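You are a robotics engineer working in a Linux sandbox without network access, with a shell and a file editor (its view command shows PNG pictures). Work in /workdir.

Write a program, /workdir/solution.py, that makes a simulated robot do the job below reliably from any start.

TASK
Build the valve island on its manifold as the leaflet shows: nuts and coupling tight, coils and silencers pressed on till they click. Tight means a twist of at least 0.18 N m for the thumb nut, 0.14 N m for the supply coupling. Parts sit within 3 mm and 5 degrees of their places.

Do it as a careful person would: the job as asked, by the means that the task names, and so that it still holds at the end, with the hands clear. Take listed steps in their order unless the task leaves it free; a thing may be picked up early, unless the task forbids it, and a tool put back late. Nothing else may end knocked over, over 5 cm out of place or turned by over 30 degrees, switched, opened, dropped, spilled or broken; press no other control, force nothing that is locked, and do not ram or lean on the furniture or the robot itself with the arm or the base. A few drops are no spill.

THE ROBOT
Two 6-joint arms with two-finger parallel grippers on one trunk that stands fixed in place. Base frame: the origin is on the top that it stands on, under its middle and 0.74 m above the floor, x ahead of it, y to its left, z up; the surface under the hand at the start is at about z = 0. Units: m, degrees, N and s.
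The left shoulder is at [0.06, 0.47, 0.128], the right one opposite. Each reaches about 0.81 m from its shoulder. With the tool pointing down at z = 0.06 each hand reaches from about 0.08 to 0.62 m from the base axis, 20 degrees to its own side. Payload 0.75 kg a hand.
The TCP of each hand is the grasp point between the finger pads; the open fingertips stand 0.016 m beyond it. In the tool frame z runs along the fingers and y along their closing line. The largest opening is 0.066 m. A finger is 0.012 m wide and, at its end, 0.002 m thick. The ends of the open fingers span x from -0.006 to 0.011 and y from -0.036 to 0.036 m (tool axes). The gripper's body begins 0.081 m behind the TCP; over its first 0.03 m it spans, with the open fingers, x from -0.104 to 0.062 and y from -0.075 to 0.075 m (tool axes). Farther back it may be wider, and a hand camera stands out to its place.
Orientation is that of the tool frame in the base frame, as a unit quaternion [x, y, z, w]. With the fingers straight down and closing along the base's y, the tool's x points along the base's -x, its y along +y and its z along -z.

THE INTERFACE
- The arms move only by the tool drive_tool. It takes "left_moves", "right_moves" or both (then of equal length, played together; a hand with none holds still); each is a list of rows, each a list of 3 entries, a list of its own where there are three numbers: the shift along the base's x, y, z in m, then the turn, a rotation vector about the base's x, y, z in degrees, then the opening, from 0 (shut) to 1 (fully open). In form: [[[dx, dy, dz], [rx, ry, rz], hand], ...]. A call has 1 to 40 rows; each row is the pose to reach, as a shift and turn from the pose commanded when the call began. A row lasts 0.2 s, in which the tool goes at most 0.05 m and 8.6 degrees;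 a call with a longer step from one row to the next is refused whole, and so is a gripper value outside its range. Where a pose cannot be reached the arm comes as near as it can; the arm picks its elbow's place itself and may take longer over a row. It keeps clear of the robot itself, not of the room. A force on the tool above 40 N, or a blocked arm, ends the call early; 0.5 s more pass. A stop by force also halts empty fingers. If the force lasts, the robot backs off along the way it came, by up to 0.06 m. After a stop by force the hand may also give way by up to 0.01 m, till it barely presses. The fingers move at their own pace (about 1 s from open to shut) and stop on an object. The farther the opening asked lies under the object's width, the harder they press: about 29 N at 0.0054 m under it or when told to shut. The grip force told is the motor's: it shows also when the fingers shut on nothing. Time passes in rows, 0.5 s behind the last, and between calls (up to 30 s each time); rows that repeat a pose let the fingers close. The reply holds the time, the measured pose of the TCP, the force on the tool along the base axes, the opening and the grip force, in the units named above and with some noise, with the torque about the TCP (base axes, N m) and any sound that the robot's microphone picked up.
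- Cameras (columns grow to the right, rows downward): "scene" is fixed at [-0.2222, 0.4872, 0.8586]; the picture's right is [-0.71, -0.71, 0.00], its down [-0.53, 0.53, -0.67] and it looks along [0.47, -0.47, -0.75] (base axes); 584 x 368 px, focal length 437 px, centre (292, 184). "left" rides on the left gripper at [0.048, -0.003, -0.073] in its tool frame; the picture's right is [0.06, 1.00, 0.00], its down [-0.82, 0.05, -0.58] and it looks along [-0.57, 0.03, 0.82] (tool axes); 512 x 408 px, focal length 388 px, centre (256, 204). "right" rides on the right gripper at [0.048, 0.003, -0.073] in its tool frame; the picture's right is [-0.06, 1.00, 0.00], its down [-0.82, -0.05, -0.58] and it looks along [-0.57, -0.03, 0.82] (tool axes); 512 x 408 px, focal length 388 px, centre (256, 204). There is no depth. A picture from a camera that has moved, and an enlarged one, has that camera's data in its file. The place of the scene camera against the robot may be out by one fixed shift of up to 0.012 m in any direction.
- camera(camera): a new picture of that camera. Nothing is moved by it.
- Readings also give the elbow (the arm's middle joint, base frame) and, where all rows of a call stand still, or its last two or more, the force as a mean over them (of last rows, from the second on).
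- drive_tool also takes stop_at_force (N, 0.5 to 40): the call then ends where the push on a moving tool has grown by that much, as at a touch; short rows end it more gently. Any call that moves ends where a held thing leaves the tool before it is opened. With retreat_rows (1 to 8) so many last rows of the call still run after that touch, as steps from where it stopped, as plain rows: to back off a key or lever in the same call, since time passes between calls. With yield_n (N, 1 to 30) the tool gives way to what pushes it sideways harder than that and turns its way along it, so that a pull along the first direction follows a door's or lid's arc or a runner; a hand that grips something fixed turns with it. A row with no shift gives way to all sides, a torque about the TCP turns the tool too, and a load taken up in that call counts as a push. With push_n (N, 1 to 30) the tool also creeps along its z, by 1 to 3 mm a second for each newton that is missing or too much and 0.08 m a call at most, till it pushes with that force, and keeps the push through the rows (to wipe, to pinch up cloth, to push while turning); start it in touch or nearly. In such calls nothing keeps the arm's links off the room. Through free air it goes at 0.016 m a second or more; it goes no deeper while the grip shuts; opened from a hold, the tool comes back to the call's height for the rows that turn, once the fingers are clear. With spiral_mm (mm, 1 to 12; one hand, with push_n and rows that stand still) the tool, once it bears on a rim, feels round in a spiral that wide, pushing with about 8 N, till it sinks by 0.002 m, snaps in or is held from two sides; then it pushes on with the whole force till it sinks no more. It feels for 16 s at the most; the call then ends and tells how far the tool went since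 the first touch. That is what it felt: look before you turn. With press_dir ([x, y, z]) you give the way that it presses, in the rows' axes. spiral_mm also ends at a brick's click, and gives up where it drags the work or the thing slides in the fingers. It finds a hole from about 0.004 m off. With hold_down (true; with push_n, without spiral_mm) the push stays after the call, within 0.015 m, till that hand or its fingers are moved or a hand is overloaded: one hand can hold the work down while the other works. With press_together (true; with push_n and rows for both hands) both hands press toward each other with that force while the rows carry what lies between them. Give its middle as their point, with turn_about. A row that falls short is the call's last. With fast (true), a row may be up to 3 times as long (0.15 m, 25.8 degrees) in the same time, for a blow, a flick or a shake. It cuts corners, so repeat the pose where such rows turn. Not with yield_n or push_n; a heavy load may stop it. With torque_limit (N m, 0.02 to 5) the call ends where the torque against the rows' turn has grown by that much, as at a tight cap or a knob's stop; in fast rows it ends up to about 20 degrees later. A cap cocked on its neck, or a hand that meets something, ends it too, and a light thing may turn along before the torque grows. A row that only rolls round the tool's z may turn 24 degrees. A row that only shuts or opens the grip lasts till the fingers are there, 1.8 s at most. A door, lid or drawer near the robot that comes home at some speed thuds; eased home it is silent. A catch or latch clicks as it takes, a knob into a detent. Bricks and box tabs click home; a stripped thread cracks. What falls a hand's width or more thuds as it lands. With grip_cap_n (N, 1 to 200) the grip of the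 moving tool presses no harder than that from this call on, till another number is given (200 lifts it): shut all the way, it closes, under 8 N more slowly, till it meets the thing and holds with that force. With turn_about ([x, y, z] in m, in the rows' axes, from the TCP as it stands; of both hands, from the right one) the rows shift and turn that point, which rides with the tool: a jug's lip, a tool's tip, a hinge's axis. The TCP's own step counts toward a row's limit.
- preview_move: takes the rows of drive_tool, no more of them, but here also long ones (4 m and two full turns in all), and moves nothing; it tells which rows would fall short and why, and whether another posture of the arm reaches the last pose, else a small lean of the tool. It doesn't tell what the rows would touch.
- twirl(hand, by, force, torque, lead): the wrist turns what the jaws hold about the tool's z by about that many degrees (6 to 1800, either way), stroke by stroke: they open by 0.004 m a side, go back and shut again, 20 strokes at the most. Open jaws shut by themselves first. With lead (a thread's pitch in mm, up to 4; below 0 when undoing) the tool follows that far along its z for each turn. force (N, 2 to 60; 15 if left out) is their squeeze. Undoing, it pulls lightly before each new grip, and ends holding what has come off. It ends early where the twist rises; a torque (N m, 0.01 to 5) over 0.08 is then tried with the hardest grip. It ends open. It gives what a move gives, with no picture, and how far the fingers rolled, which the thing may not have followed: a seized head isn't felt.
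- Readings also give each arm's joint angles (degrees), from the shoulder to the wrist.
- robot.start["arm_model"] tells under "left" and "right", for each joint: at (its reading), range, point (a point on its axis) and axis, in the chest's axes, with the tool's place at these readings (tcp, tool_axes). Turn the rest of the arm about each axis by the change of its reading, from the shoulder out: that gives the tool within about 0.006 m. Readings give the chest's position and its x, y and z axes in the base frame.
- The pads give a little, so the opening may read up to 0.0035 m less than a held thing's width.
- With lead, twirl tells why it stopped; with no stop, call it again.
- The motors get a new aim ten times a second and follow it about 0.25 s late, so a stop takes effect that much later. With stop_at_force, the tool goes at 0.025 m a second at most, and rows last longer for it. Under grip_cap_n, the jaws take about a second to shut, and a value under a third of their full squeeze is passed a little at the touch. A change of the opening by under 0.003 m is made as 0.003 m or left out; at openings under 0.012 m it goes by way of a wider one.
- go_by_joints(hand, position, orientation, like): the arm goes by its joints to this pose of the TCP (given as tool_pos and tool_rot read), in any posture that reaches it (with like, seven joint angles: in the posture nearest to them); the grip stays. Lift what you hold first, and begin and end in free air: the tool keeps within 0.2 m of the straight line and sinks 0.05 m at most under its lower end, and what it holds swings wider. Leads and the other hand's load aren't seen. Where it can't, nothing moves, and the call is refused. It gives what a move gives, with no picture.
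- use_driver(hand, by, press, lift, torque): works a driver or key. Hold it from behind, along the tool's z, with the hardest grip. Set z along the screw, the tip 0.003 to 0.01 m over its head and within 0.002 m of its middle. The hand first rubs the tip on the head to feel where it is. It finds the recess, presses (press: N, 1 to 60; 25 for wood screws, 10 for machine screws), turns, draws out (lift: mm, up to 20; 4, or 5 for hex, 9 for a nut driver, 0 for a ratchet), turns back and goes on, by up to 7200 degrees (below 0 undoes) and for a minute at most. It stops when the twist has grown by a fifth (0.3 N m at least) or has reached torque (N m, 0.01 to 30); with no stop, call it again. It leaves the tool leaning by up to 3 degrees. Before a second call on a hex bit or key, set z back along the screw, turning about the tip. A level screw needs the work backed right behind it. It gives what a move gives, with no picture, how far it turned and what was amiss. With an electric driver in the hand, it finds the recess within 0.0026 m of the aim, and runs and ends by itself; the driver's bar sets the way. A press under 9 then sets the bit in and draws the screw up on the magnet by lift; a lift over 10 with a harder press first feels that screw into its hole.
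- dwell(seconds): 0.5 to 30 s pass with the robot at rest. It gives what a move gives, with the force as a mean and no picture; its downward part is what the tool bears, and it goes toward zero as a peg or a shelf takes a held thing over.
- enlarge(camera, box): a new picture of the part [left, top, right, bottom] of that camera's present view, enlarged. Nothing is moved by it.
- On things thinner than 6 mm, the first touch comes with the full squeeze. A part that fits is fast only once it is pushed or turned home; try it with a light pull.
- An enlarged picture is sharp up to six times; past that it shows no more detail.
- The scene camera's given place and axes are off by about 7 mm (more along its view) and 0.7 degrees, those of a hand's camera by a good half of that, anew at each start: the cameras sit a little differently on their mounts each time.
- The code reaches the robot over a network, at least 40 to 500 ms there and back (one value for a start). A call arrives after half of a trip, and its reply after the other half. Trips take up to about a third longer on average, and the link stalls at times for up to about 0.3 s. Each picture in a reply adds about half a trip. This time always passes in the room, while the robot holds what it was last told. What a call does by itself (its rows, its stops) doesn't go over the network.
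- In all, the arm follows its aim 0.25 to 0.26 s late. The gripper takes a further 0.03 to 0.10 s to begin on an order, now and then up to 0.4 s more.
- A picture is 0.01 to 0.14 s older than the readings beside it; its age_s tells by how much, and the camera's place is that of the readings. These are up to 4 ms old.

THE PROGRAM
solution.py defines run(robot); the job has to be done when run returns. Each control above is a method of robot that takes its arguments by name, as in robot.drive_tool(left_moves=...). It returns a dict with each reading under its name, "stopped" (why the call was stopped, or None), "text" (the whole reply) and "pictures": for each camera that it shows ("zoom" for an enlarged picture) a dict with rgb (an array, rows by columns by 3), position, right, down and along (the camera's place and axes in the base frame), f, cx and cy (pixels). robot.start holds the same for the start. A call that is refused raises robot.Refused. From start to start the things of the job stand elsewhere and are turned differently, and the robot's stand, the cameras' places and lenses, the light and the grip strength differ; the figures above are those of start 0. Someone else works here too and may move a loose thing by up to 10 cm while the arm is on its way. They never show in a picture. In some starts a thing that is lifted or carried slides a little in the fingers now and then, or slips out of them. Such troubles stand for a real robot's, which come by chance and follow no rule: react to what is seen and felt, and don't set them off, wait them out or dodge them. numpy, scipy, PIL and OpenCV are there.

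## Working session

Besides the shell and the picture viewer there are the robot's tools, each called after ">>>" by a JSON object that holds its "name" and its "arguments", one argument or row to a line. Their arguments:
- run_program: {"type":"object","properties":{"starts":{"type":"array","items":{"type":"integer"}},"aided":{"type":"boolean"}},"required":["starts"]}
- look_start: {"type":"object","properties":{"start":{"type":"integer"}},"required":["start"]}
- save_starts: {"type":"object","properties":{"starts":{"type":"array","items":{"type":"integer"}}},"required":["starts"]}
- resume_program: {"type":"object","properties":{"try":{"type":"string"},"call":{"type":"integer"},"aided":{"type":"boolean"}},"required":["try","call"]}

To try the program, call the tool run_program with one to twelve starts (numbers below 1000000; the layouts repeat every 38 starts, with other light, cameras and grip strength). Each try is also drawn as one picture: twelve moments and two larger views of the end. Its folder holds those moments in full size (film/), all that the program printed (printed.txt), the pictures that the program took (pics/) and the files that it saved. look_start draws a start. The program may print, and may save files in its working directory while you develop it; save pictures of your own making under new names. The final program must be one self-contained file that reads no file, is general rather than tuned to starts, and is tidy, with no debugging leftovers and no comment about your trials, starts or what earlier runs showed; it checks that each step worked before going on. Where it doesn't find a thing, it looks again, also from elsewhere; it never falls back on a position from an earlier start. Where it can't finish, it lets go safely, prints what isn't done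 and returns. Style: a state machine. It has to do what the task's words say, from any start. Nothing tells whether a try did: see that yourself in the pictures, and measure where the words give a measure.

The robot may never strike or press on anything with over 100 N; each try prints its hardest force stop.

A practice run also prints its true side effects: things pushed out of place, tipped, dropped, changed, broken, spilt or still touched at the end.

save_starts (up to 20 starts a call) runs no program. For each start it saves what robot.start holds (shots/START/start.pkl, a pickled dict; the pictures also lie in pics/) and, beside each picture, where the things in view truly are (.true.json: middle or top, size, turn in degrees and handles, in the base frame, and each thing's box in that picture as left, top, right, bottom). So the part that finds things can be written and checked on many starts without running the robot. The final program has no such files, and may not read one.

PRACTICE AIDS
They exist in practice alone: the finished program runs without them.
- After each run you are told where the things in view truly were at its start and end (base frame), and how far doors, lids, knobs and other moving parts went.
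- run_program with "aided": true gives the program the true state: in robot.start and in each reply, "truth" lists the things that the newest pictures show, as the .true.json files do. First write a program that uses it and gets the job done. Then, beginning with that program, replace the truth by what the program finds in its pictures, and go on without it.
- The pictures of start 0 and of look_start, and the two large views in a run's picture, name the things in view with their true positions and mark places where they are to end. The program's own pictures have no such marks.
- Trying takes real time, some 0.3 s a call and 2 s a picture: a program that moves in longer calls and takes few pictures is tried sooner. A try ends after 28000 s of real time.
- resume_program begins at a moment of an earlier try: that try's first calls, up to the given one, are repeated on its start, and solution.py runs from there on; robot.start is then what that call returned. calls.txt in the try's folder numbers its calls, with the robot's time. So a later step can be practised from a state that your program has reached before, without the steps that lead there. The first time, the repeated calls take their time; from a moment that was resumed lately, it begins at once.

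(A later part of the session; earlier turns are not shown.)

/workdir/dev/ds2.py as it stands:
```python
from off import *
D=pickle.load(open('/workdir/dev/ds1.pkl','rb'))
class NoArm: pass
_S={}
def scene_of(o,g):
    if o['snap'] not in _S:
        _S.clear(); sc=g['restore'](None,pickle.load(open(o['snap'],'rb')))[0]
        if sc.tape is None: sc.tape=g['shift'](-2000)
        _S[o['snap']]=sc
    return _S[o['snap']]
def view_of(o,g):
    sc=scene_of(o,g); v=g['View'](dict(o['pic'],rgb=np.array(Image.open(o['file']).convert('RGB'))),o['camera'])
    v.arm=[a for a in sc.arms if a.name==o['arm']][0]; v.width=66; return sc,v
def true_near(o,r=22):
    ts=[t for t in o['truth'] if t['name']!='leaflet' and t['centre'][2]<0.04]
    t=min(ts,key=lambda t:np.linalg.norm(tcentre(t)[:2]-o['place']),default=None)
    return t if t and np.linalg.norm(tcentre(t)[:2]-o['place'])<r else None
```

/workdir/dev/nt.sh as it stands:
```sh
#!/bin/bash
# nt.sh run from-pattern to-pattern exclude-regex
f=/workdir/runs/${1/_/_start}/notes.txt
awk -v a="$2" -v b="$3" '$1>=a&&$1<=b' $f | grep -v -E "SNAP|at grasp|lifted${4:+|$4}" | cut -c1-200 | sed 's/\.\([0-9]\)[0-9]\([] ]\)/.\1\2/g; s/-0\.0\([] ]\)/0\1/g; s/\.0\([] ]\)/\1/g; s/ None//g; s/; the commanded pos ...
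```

View /workdir/dev/a.png

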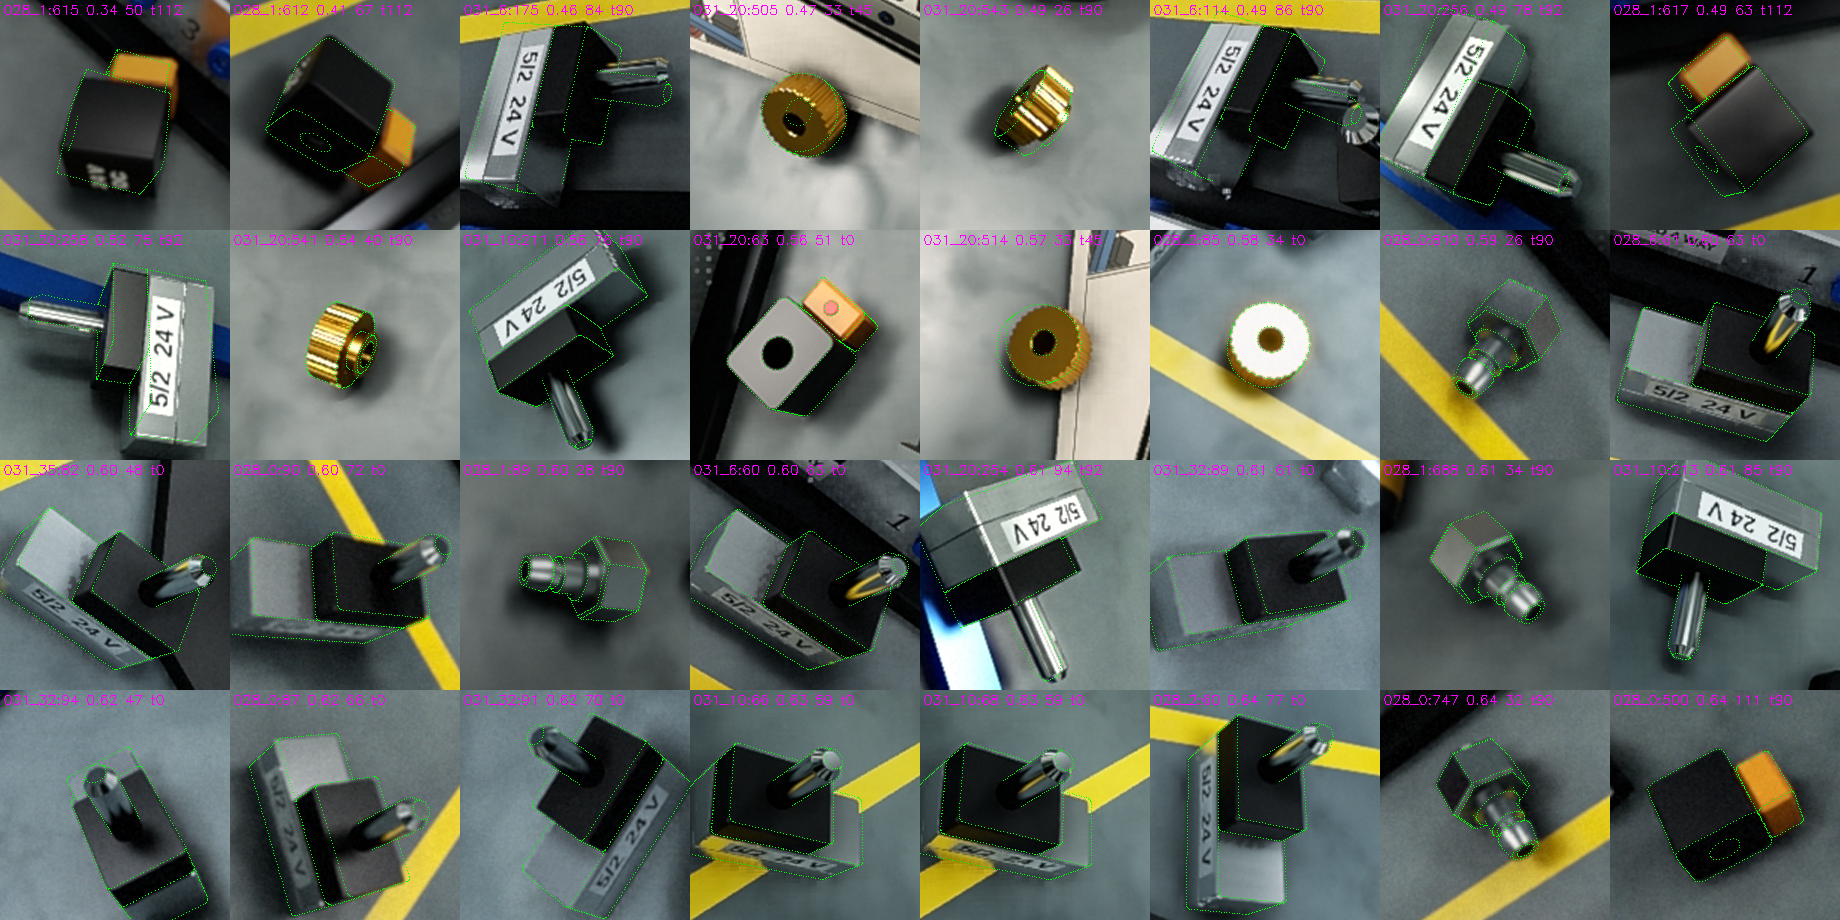

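```bash
cd /workdir/dev; sed -n '331,340p' ../runs/031_start35/calls.txt | cut -c1-80; python3 hv.py 3 1.0 031_35:336,338,456,452,444,448
```

```text
331 892.3 s drive_tool
332 894.6 s drive_tool
333 898.3 s dwell
334 901.8 s drive_tool
335 902.0 s camera
336 911.0 s drive_tool
337 912.7 s drive_tool
338 912.9 s camera
339 919.2 s drive_tool
340 919.4 s cameraTraceback (most recent call last):
  File "/workdir/dev/hv.py", line 11, in <module>
    v=View(pic(e),cam[0] if cam else np.eye(4))
           ~~~^^^
  File "/workdir/dev/util.py", line 20, in pic
    p=list(e['r']['pictures'].values())[0]
      ~~~~~~~~~~~~~~~~~~~~~~~~~~~~~~~~~^^^
IndexError: list index out of range
```

View /workdir/dev/a.png

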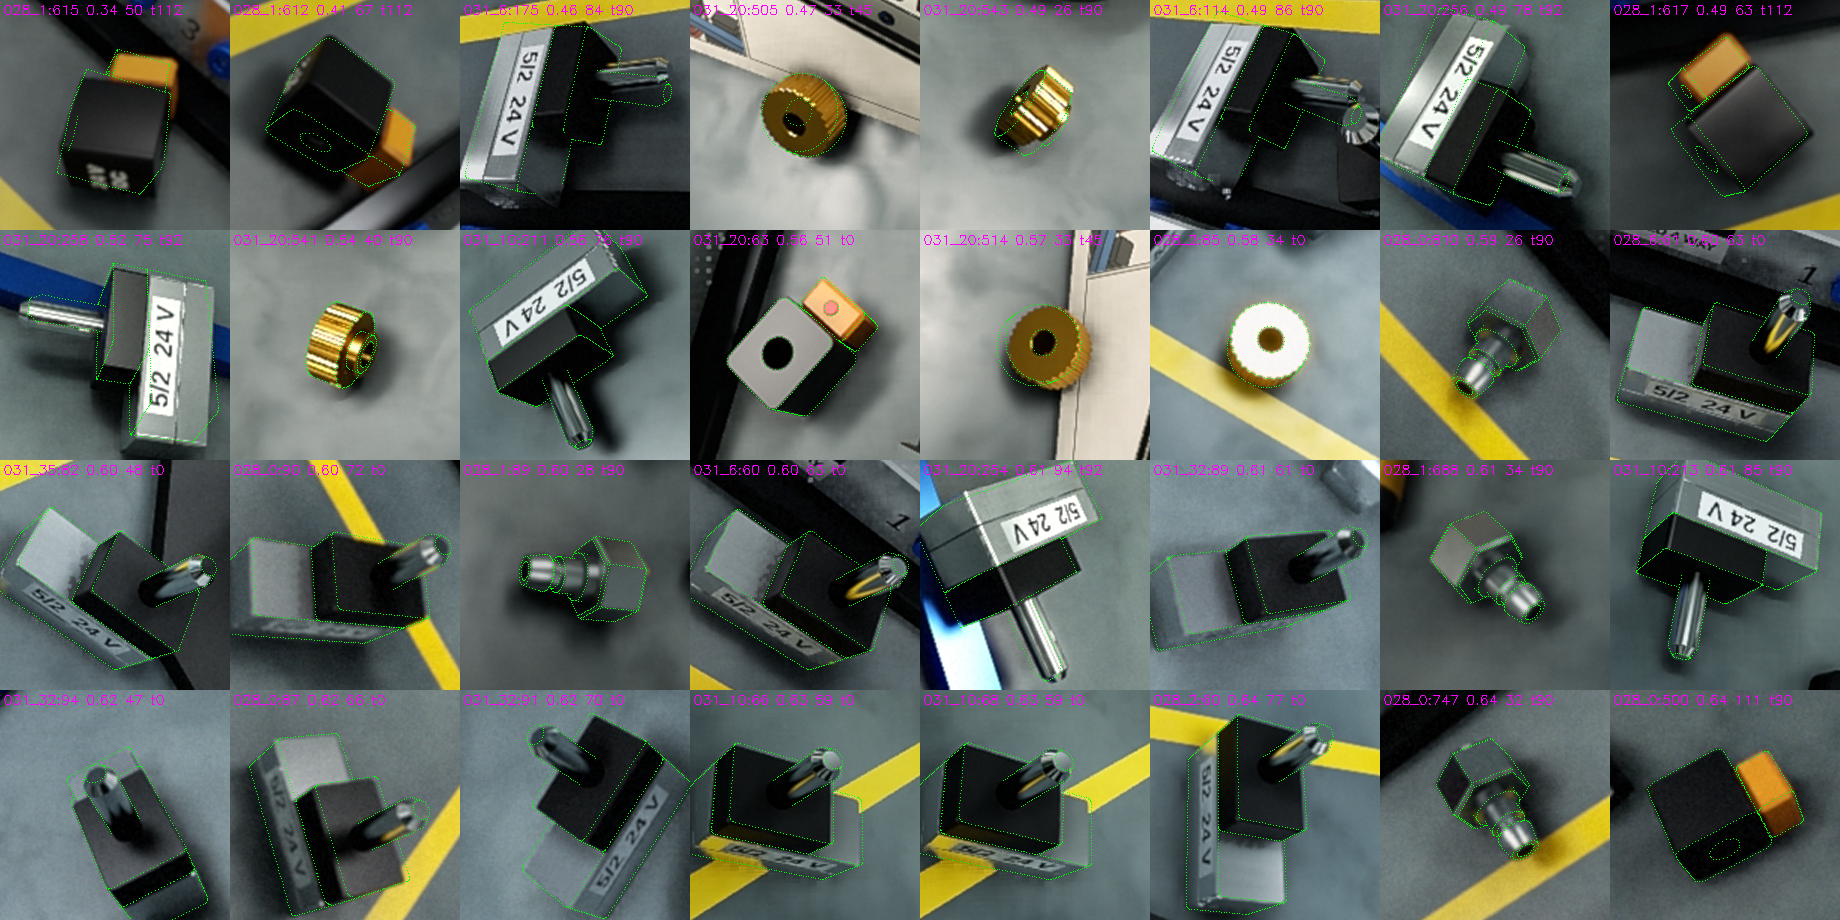

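```bash
cd /workdir/dev; python3 hv.py 3 1.0 031_35:335,338,456,452,444,448 && echo ok
```

```text
ok
```

View /workdir/dev/a.png

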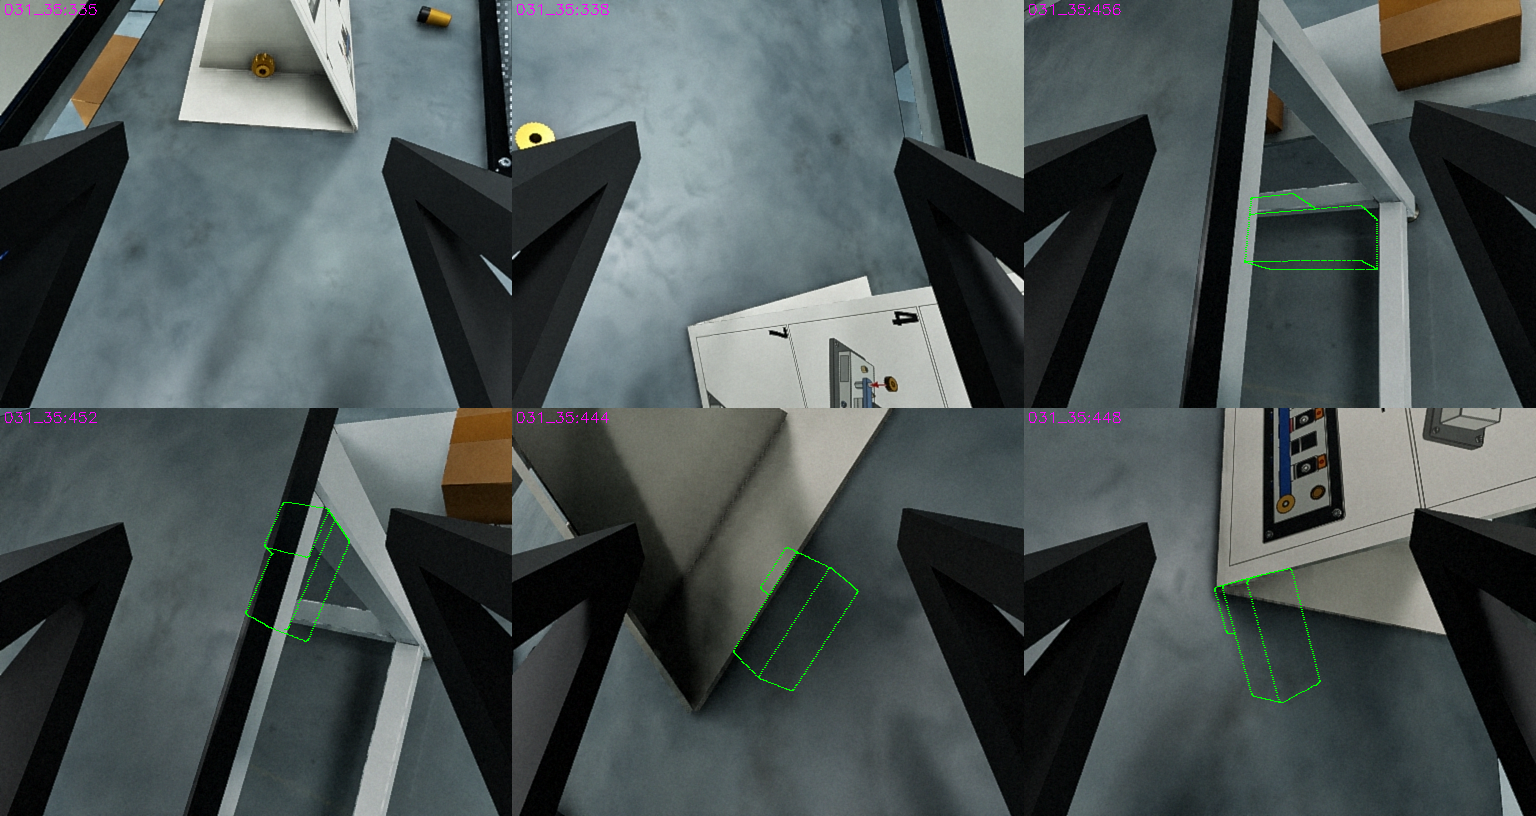

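```bash
cd /workdir/dev; ./nt.sh 031_10 268 330 "STATE" | cut -c1-130| head -24; grep -h "identify.*clamp bar" ../runs/031_start{20,32,35}/notes.txt | cut -c1-140; ls r82*; cat /tmp/o0 /tmp/o1
```

```text
269 LET FALL clamp bar [442.1 259 148]
269 TROUBLE let fall
276 guess [383 465] silver valve 3.84
276 guess [359 375] supply coupling -8.76
276 guess [380 60] silver valve -7.54
276 guess [308 225] supply coupling -18.11
278 identify [420 260] clamp bar 227.9 0.4 0 0 up [0 0 1] TRUE clamp  d5 z8 yaw167 tilt90
280 identify [420 260] clamp bar 192 0.4 0 0 up [0 0 1] TRUE clamp  d5 z8 yaw167 tilt90
282 identify [420 260] clamp bar 203.5 0.4 0 0 up [0 0 1] TRUE clamp  d5 z8 yaw167 tilt90
282 MOVE clamp bar left 3 2.4 False [422 260.3] [229.2 -23.9 66]
284 hover clamp bar 37.2 0.2 TRUE clamp  d5 z8 yaw167 tilt90
288 guess [320 351] supply coupling -6.21
288 guess [485 390] supply coupling -12.38
290 identify [420 260] clamp bar 232.7 0.5 0 0 up [0 0 1] TRUE clamp  d8 z8 yaw167 tilt90
292 identify [420 260] clamp bar 203 0.5 0 0 up [0 0 1] TRUE clamp  d7 z8 yaw167 tilt90
295 identify [420 260] clamp bar 192.3 0.4 0 0 up [0 0 1] TRUE clamp  d7 z8 yaw167 tilt90
295 MOVE clamp bar left 3 2.4 False [421.8 257.5] [229.2 -23.9 66]
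297 hover clamp bar 78.6 0.4 TRUE clamp  d7 z8 yaw167 tilt90
299 reached 0.7
300 between 0.4 [-0.4 -0.5 0 0 -0.1 0.2] [2.1 -0.3 0.6]
302 gripped 9.2 16 30.3 [-0.4 -0.1 0.7 0 -0.4 0]
308 guess [548 441] silver valve 9.23
308 guess [374 63] silver valve -21.56
308 guess [140 390] silencer 11.43
74 identify [268.00 204.00] clamp bar 301.93 0.88 0 0 up [0.00 0.00 1.00] TRUE clamp  d1 z5 yaw-89 tilt0
338 identify [268.00 208.00] clamp bar 348.39 0.88 0 0 up [0.00 0.00 1.00] TRUE clamp  d1 z5 yaw-88 tilt0
340 identify [268.00 208.00] clamp bar 355.71 0.88 0 0 up [0.00 0.00 1.00] TRUE clamp  d2 z5 yaw-88 tilt0
100 identify [500.00 400.00] clamp bar 330.02 0.87 0 0 up [0.00 0.00 1.00] TRUE clamp  d6 z5 yaw-18 tilt0
360 identify [504.00 400.00] clamp bar 347.65 0.87 0 0 up [0.00 0.00 1.00] TRUE clamp  d6 z5 yaw-18 tilt0
362 identify [504.00 400.00] clamp bar 307.90 0.86 0 0 up [0.00 0.00 1.00] TRUE clamp  d6 z5 yaw-18 tilt0
78 identify [312.00 484.00] clamp bar 350.91 0.89 0 0 up [0.00 0.00 1.00] TRUE clamp  d3 z5 yaw-93 tilt0
287 identify [316.00 484.00] clamp bar 215.55 0.77 0 0 up [0.00 0.00 1.00] TRUE clamp  d2 z5 yaw-92 tilt0
289 identify [316.00 484.00] clamp bar 283.28 0.83 0 0 up [0.00 0.00 1.00] TRUE clamp  d3 z5 yaw-92 tilt0
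r82_0.pkl
r82_1.pkl
```

```bash
cd /workdir/dev; python3 hv.py 3 1.2 031_10:278,280,282,297 031_20:74,340 && echo ok
```

```text
ok
```

View /workdir/dev/a.png

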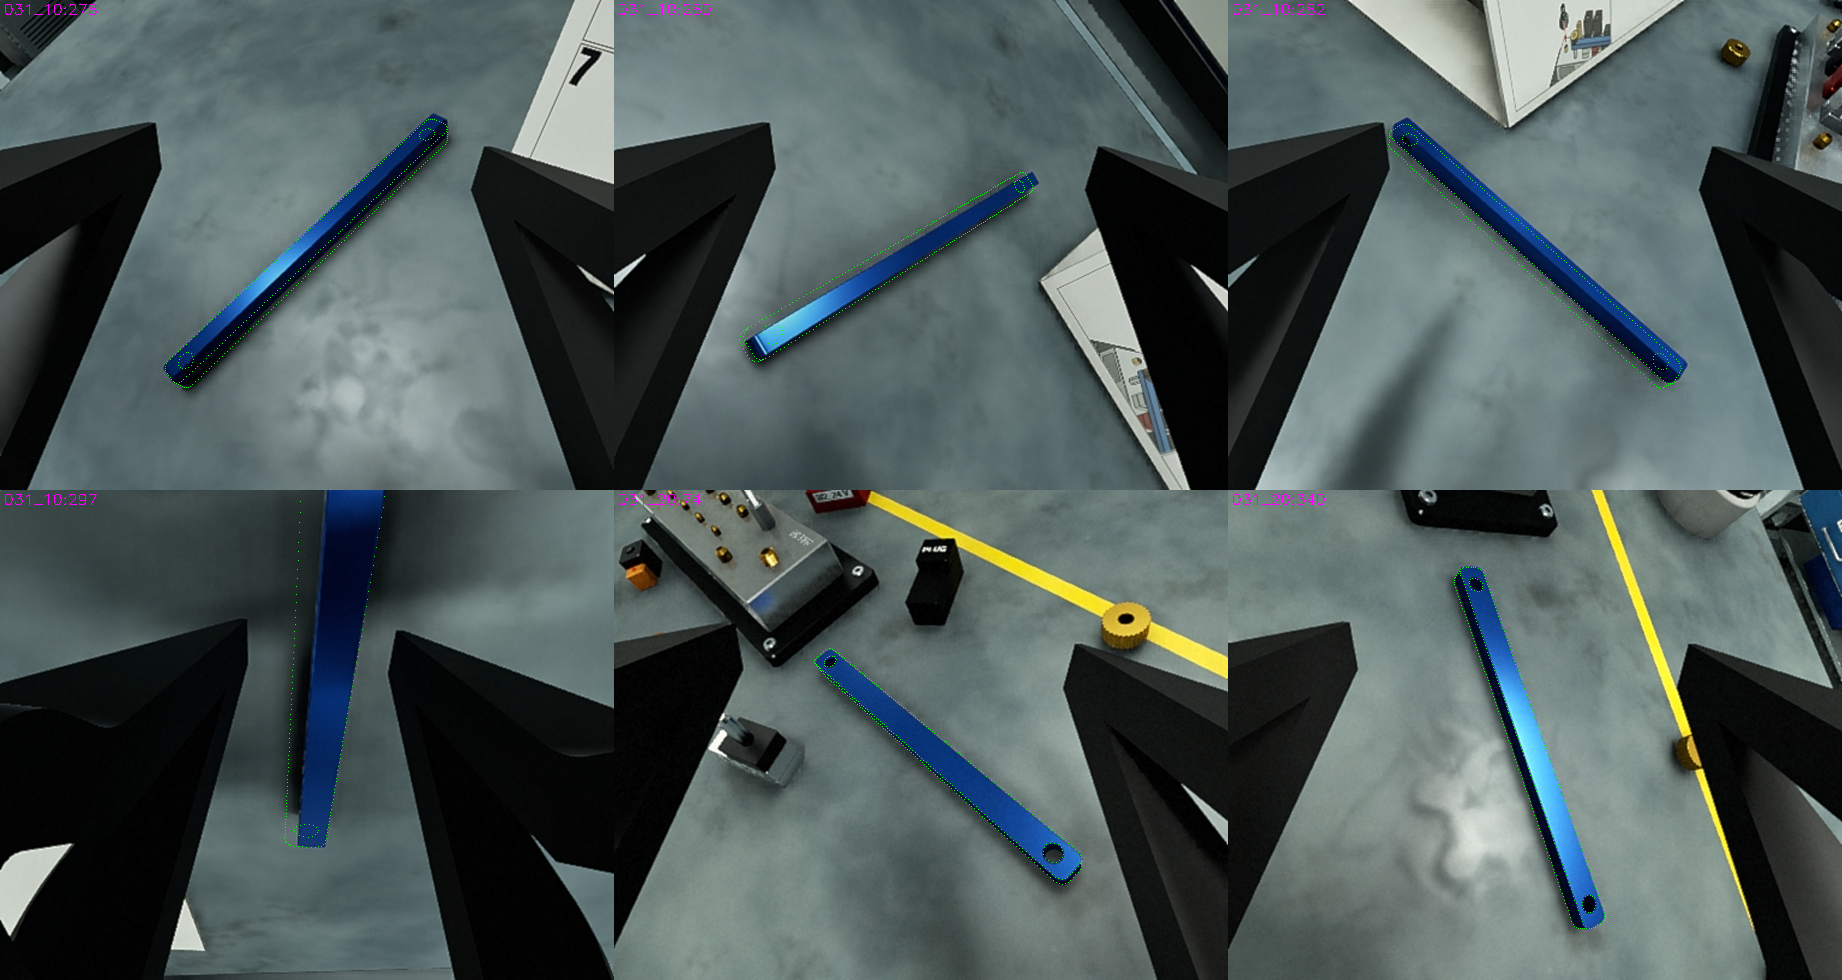

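```bash
cd /workdir/dev; while pgrep -f t82.py >/dev/null; do sleep 5; done; cat > c82.py <<'E'
import pickle,numpy as np
R=pickle.load(open('r82_0.pkl','rb'))+pickle.load(open('r82_1.pkl','rb'))
f=lambda r:f"{r['run']}:{r['call']} n{r['n']} {(r['true'] or '-')[:8]} t{r['tilt']} -> {r['kind'][:8]} ev{r['ev']:.0f} q{r['q']:.2f} ok{r['ok']:.0f} op{r['op']:.0f} sh{np.round(r['sharp'],2)}"
T=[r for r in R if r['true']]; F=[r for r in R if not r['true']]
print(len(T),len(F))
print('wrong kind'); [print(f(r)) for r in T if r['true']!=r['kind']]
print('low sharp'); [print(f(r)) for r in sorted(T,key=lambda r:np.mean(r['sharp']))[:12]]
print('ghosts'); [print(f(r)) for r in sorted(F,key=lambda r:-np.mean(r['sharp'])) if r['ev']>20 and np.mean(r['sharp'])>0.25]
print('coupling',[(int(r['ev']),round(float(r['q']),2),int(r['ok']),int(r['op'])) for r in T if r['true']=='supply coupling'])
E
python3 c82.py
```

```text
Still running in the background as job /tmp/bash_jobs.1000/d824ae5a85bb (pid 30686).
```

```bash
kill -- -$(cat /tmp/bash_jobs.1000/d824ae5a85bb/pid); ps aux | grep "python3 t8" | head -3 | cut -c1-120; cd /workdir/dev; cat > c82.py <<'E'
import pickle,numpy as np
R=pickle.load(open('r82_0.pkl','rb'))+pickle.load(open('r82_1.pkl','rb'))
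f=lambda r:f"{r['run']}:{r['call']} n{r['n']} {(r['true'] or '-')[:8]} t{r['tilt']} -> {r['kind'][:8]} ev{r['ev']:.0f} q{r['q']:.2f} ok{r['ok']:.0f} op{r['op']:.0f} sh{np.round(r['sharp'],2)}"
T=[r for r in R if r['true']]; F=[r for r in R if not r['true']]
print(len(T),len(F))
print('wrong kind'); [print(f(r)) for r in T if r['true']!=r['kind']]
print('low sharp'); [print(f(r)) for r in sorted(T,key=lambda r:np.mean(r['sharp']))[:12]]
print('ghosts'); [print(f(r)) for r in sorted(F,key=lambda r:-np.mean(r['sharp'])) if r['ev']>20 and np.mean(r['sharp'])>0.25]
print('coupling',[(int(r['ev']),round(float(r['q']),2),int(r['ok']),int(r['op'])) for r in T if r['true']=='supply coupling'])
E
python3 c82.py
```

```text
agent    30962  0.0  0.0   4320  2580 ?        S    21:08   0:00 grep python3 t8
263 199
wrong kind
low sharp
028_1:657 n3 coil t112 -> coil ev37 q0.34 ok10 op23 sh[0.6  0.53 0.52]
028_2:90 n1 supply c t90 -> supply c ev1 q0.49 ok-2 op-2 sh[0.56]
028_1:655 n2 coil t112 -> coil ev44 q0.34 ok15 op29 sh[0.6  0.53]
031_6:357 n3 red valv t90 -> red valv ev66 q0.40 ok7 op19 sh[0.61 0.55 0.56]
031_6:354 n2 red valv t90 -> red valv ev74 q0.40 ok6 op37 sh[0.61 0.55]
028_2:92 n2 supply c t90 -> supply c ev-2 q0.42 ok-5 op-5 sh[0.56 0.6 ]
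028_1:652 n1 coil t112 -> coil ev65 q0.39 ok45 op56 sh[0.6]
028_1:617 n3 coil t112 -> coil ev59 q0.41 ok23 op37 sh[0.61 0.65 0.56]
028_1:612 n1 coil t112 -> coil ev67 q0.41 ok47 op51 sh[0.61]
031_6:352 n1 red valv t90 -> red valv ev80 q0.43 ok17 op75 sh[0.61]
031_20:258 n3 silver v t92 -> silver v ev76 q0.51 ok24 op60 sh[0.79 0.5  0.56]
031_10:211 n1 silver v t90 -> silver v ev76 q0.56 ok45 op52 sh[0.63]
ghosts
031_35:746 n1 - tNone -> blanking ev26 q0.49 ok13 op21 sh[0.63]
031_6:223 n3 - tNone -> supply c ev27 q0.48 ok-0 op15 sh[0.65 0.63 0.56]
031_35:456 n1 - tNone -> silver v ev51 q0.45 ok49 op21 sh[0.58]
031_35:874 n1 - tNone -> silver v ev52 q0.45 ok26 op24 sh[0.58]
031_6:218 n1 - tNone -> supply c ev23 q0.43 ok15 op23 sh[0.54]
031_35:803 n1 - tNone -> blanking ev30 q0.43 ok24 op15 sh[0.54]
031_35:742 n1 - tNone -> blanking ev26 q0.41 ok13 op17 sh[0.53]
031_35:93 n1 - tNone -> silencer ev23 q0.38 ok7 op18 sh[0.52]
028_1:98 n1 - tNone -> blanking ev43 q0.31 ok2 op37 sh[0.51]
028_7:110 n1 - tNone -> blanking ev38 q0.39 ok12 op27 sh[0.5]
031_35:452 n1 - tNone -> blanking ev25 q0.37 ok14 op18 sh[0.48]
028_0:757 n2 - tNone -> blanking ev20 q0.34 ok-4 op17 sh[0.39 0.53]
028_0:110 n1 - tNone -> blanking ev35 q0.32 ok21 op35 sh[0.45]
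028_1:793 n1 - tNone -> blanking ev50 q0.33 ok1 op42 sh[0.45]
028_1:750 n1 - tNone -> blanking ev32 q0.41 ok4 op23 sh[0.44]
028_1:923 n1 - tNone -> blanking ev35 q0.40 ok-3 op31 sh[0.42]
028_0:727 n1 - tNone -> blanking ev58 q0.33 ok2 op50 sh[0.41]
028_1:732 n1 - tNone -> blanking ev49 q0.31 ok2 op40 sh[0.4]
028_1:690 n1 - tNone -> blanking ev23 q0.42 ok-2 op17 sh[0.4]
028_2:100 n1 - tNone -> blanking ev27 q0.36 ok2 op18 sh[0.38]
031_35:730 n1 - tNone -> blanking ev27 q0.36 ok4 op20 sh[0.37]
031_35:738 n1 - tNone -> blanking ev26 q0.34 ok5 op19 sh[0.37]
028_1:752 n1 - tNone -> blanking ev49 q0.35 ok-3 op47 sh[0.34]
028_0:103 n3 - tNone -> blanking ev20 q0.32 ok-4 op12 sh[0.21 0.31 0.28]
coupling [(36, 0.7, 9, 0), (32, 0.68, 15, 10), (30, 0.65, 9, 7), (30, 0.68, -1, 4), (27, 0.63, -9, 6), (1, 0.49, -2, -2), (-2, 0.42, -4, -5), (37, 0.69, 10, 12), (36, 0.68, 1, 16), (36, 0.68, -4, 17), (51, 0.74, 0, 18), (51, 0.75, -7, 19), (44, 0.77, 3, 9), (35, 0.72, 8, 8), (38, 0.68, 15, 18), (36, 0.68, 9, 14), (38, 0.7, 0, 6), (35, 0.71, 21, 15), (32, 0.68, 22, 4), (31, 0.67, 18, 8), (29, 0.65, 20, 5), (30, 0.65, 19, 7), (30, 0.65, 13, 8), (41, 0.68, 3, 9), (37, 0.66, -8, 12), (36, 0.64, -13, 13), (36, 0.71, 19, 2), (32, 0.72, 17, 1), (34, 0.72, 15, 0), (41, 0.74, 15, 16), (43, 0.74, 0, 13), (48, 0.75, -1, 11), (34, 0.78, 8, 3), (39, 0.76, 14, 4), (39, 0.71, 6, 6), (47, 0.76, 19, 7), (39, 0.69, 9, 18), (36, 0.68, 2, 16), (35, 0.68, 1, 16), (48, 0.72, 2, 11), (50, 0.73, -2, 18), (51, 0.74, -4, 20), (38, 0.74, 9, 1), (33, 0.69, 2, 2), (36, 0.7, 9, 11), (38, 0.68, 6, 0), (38, 0.68, 7, 10), (40, 0.74, 19, 9), (40, 0.73, 18, 10), (36, 0.72, 10, 9), (44, 0.76, 1, 14)]
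bash: kill: (-30686) - No such process
```

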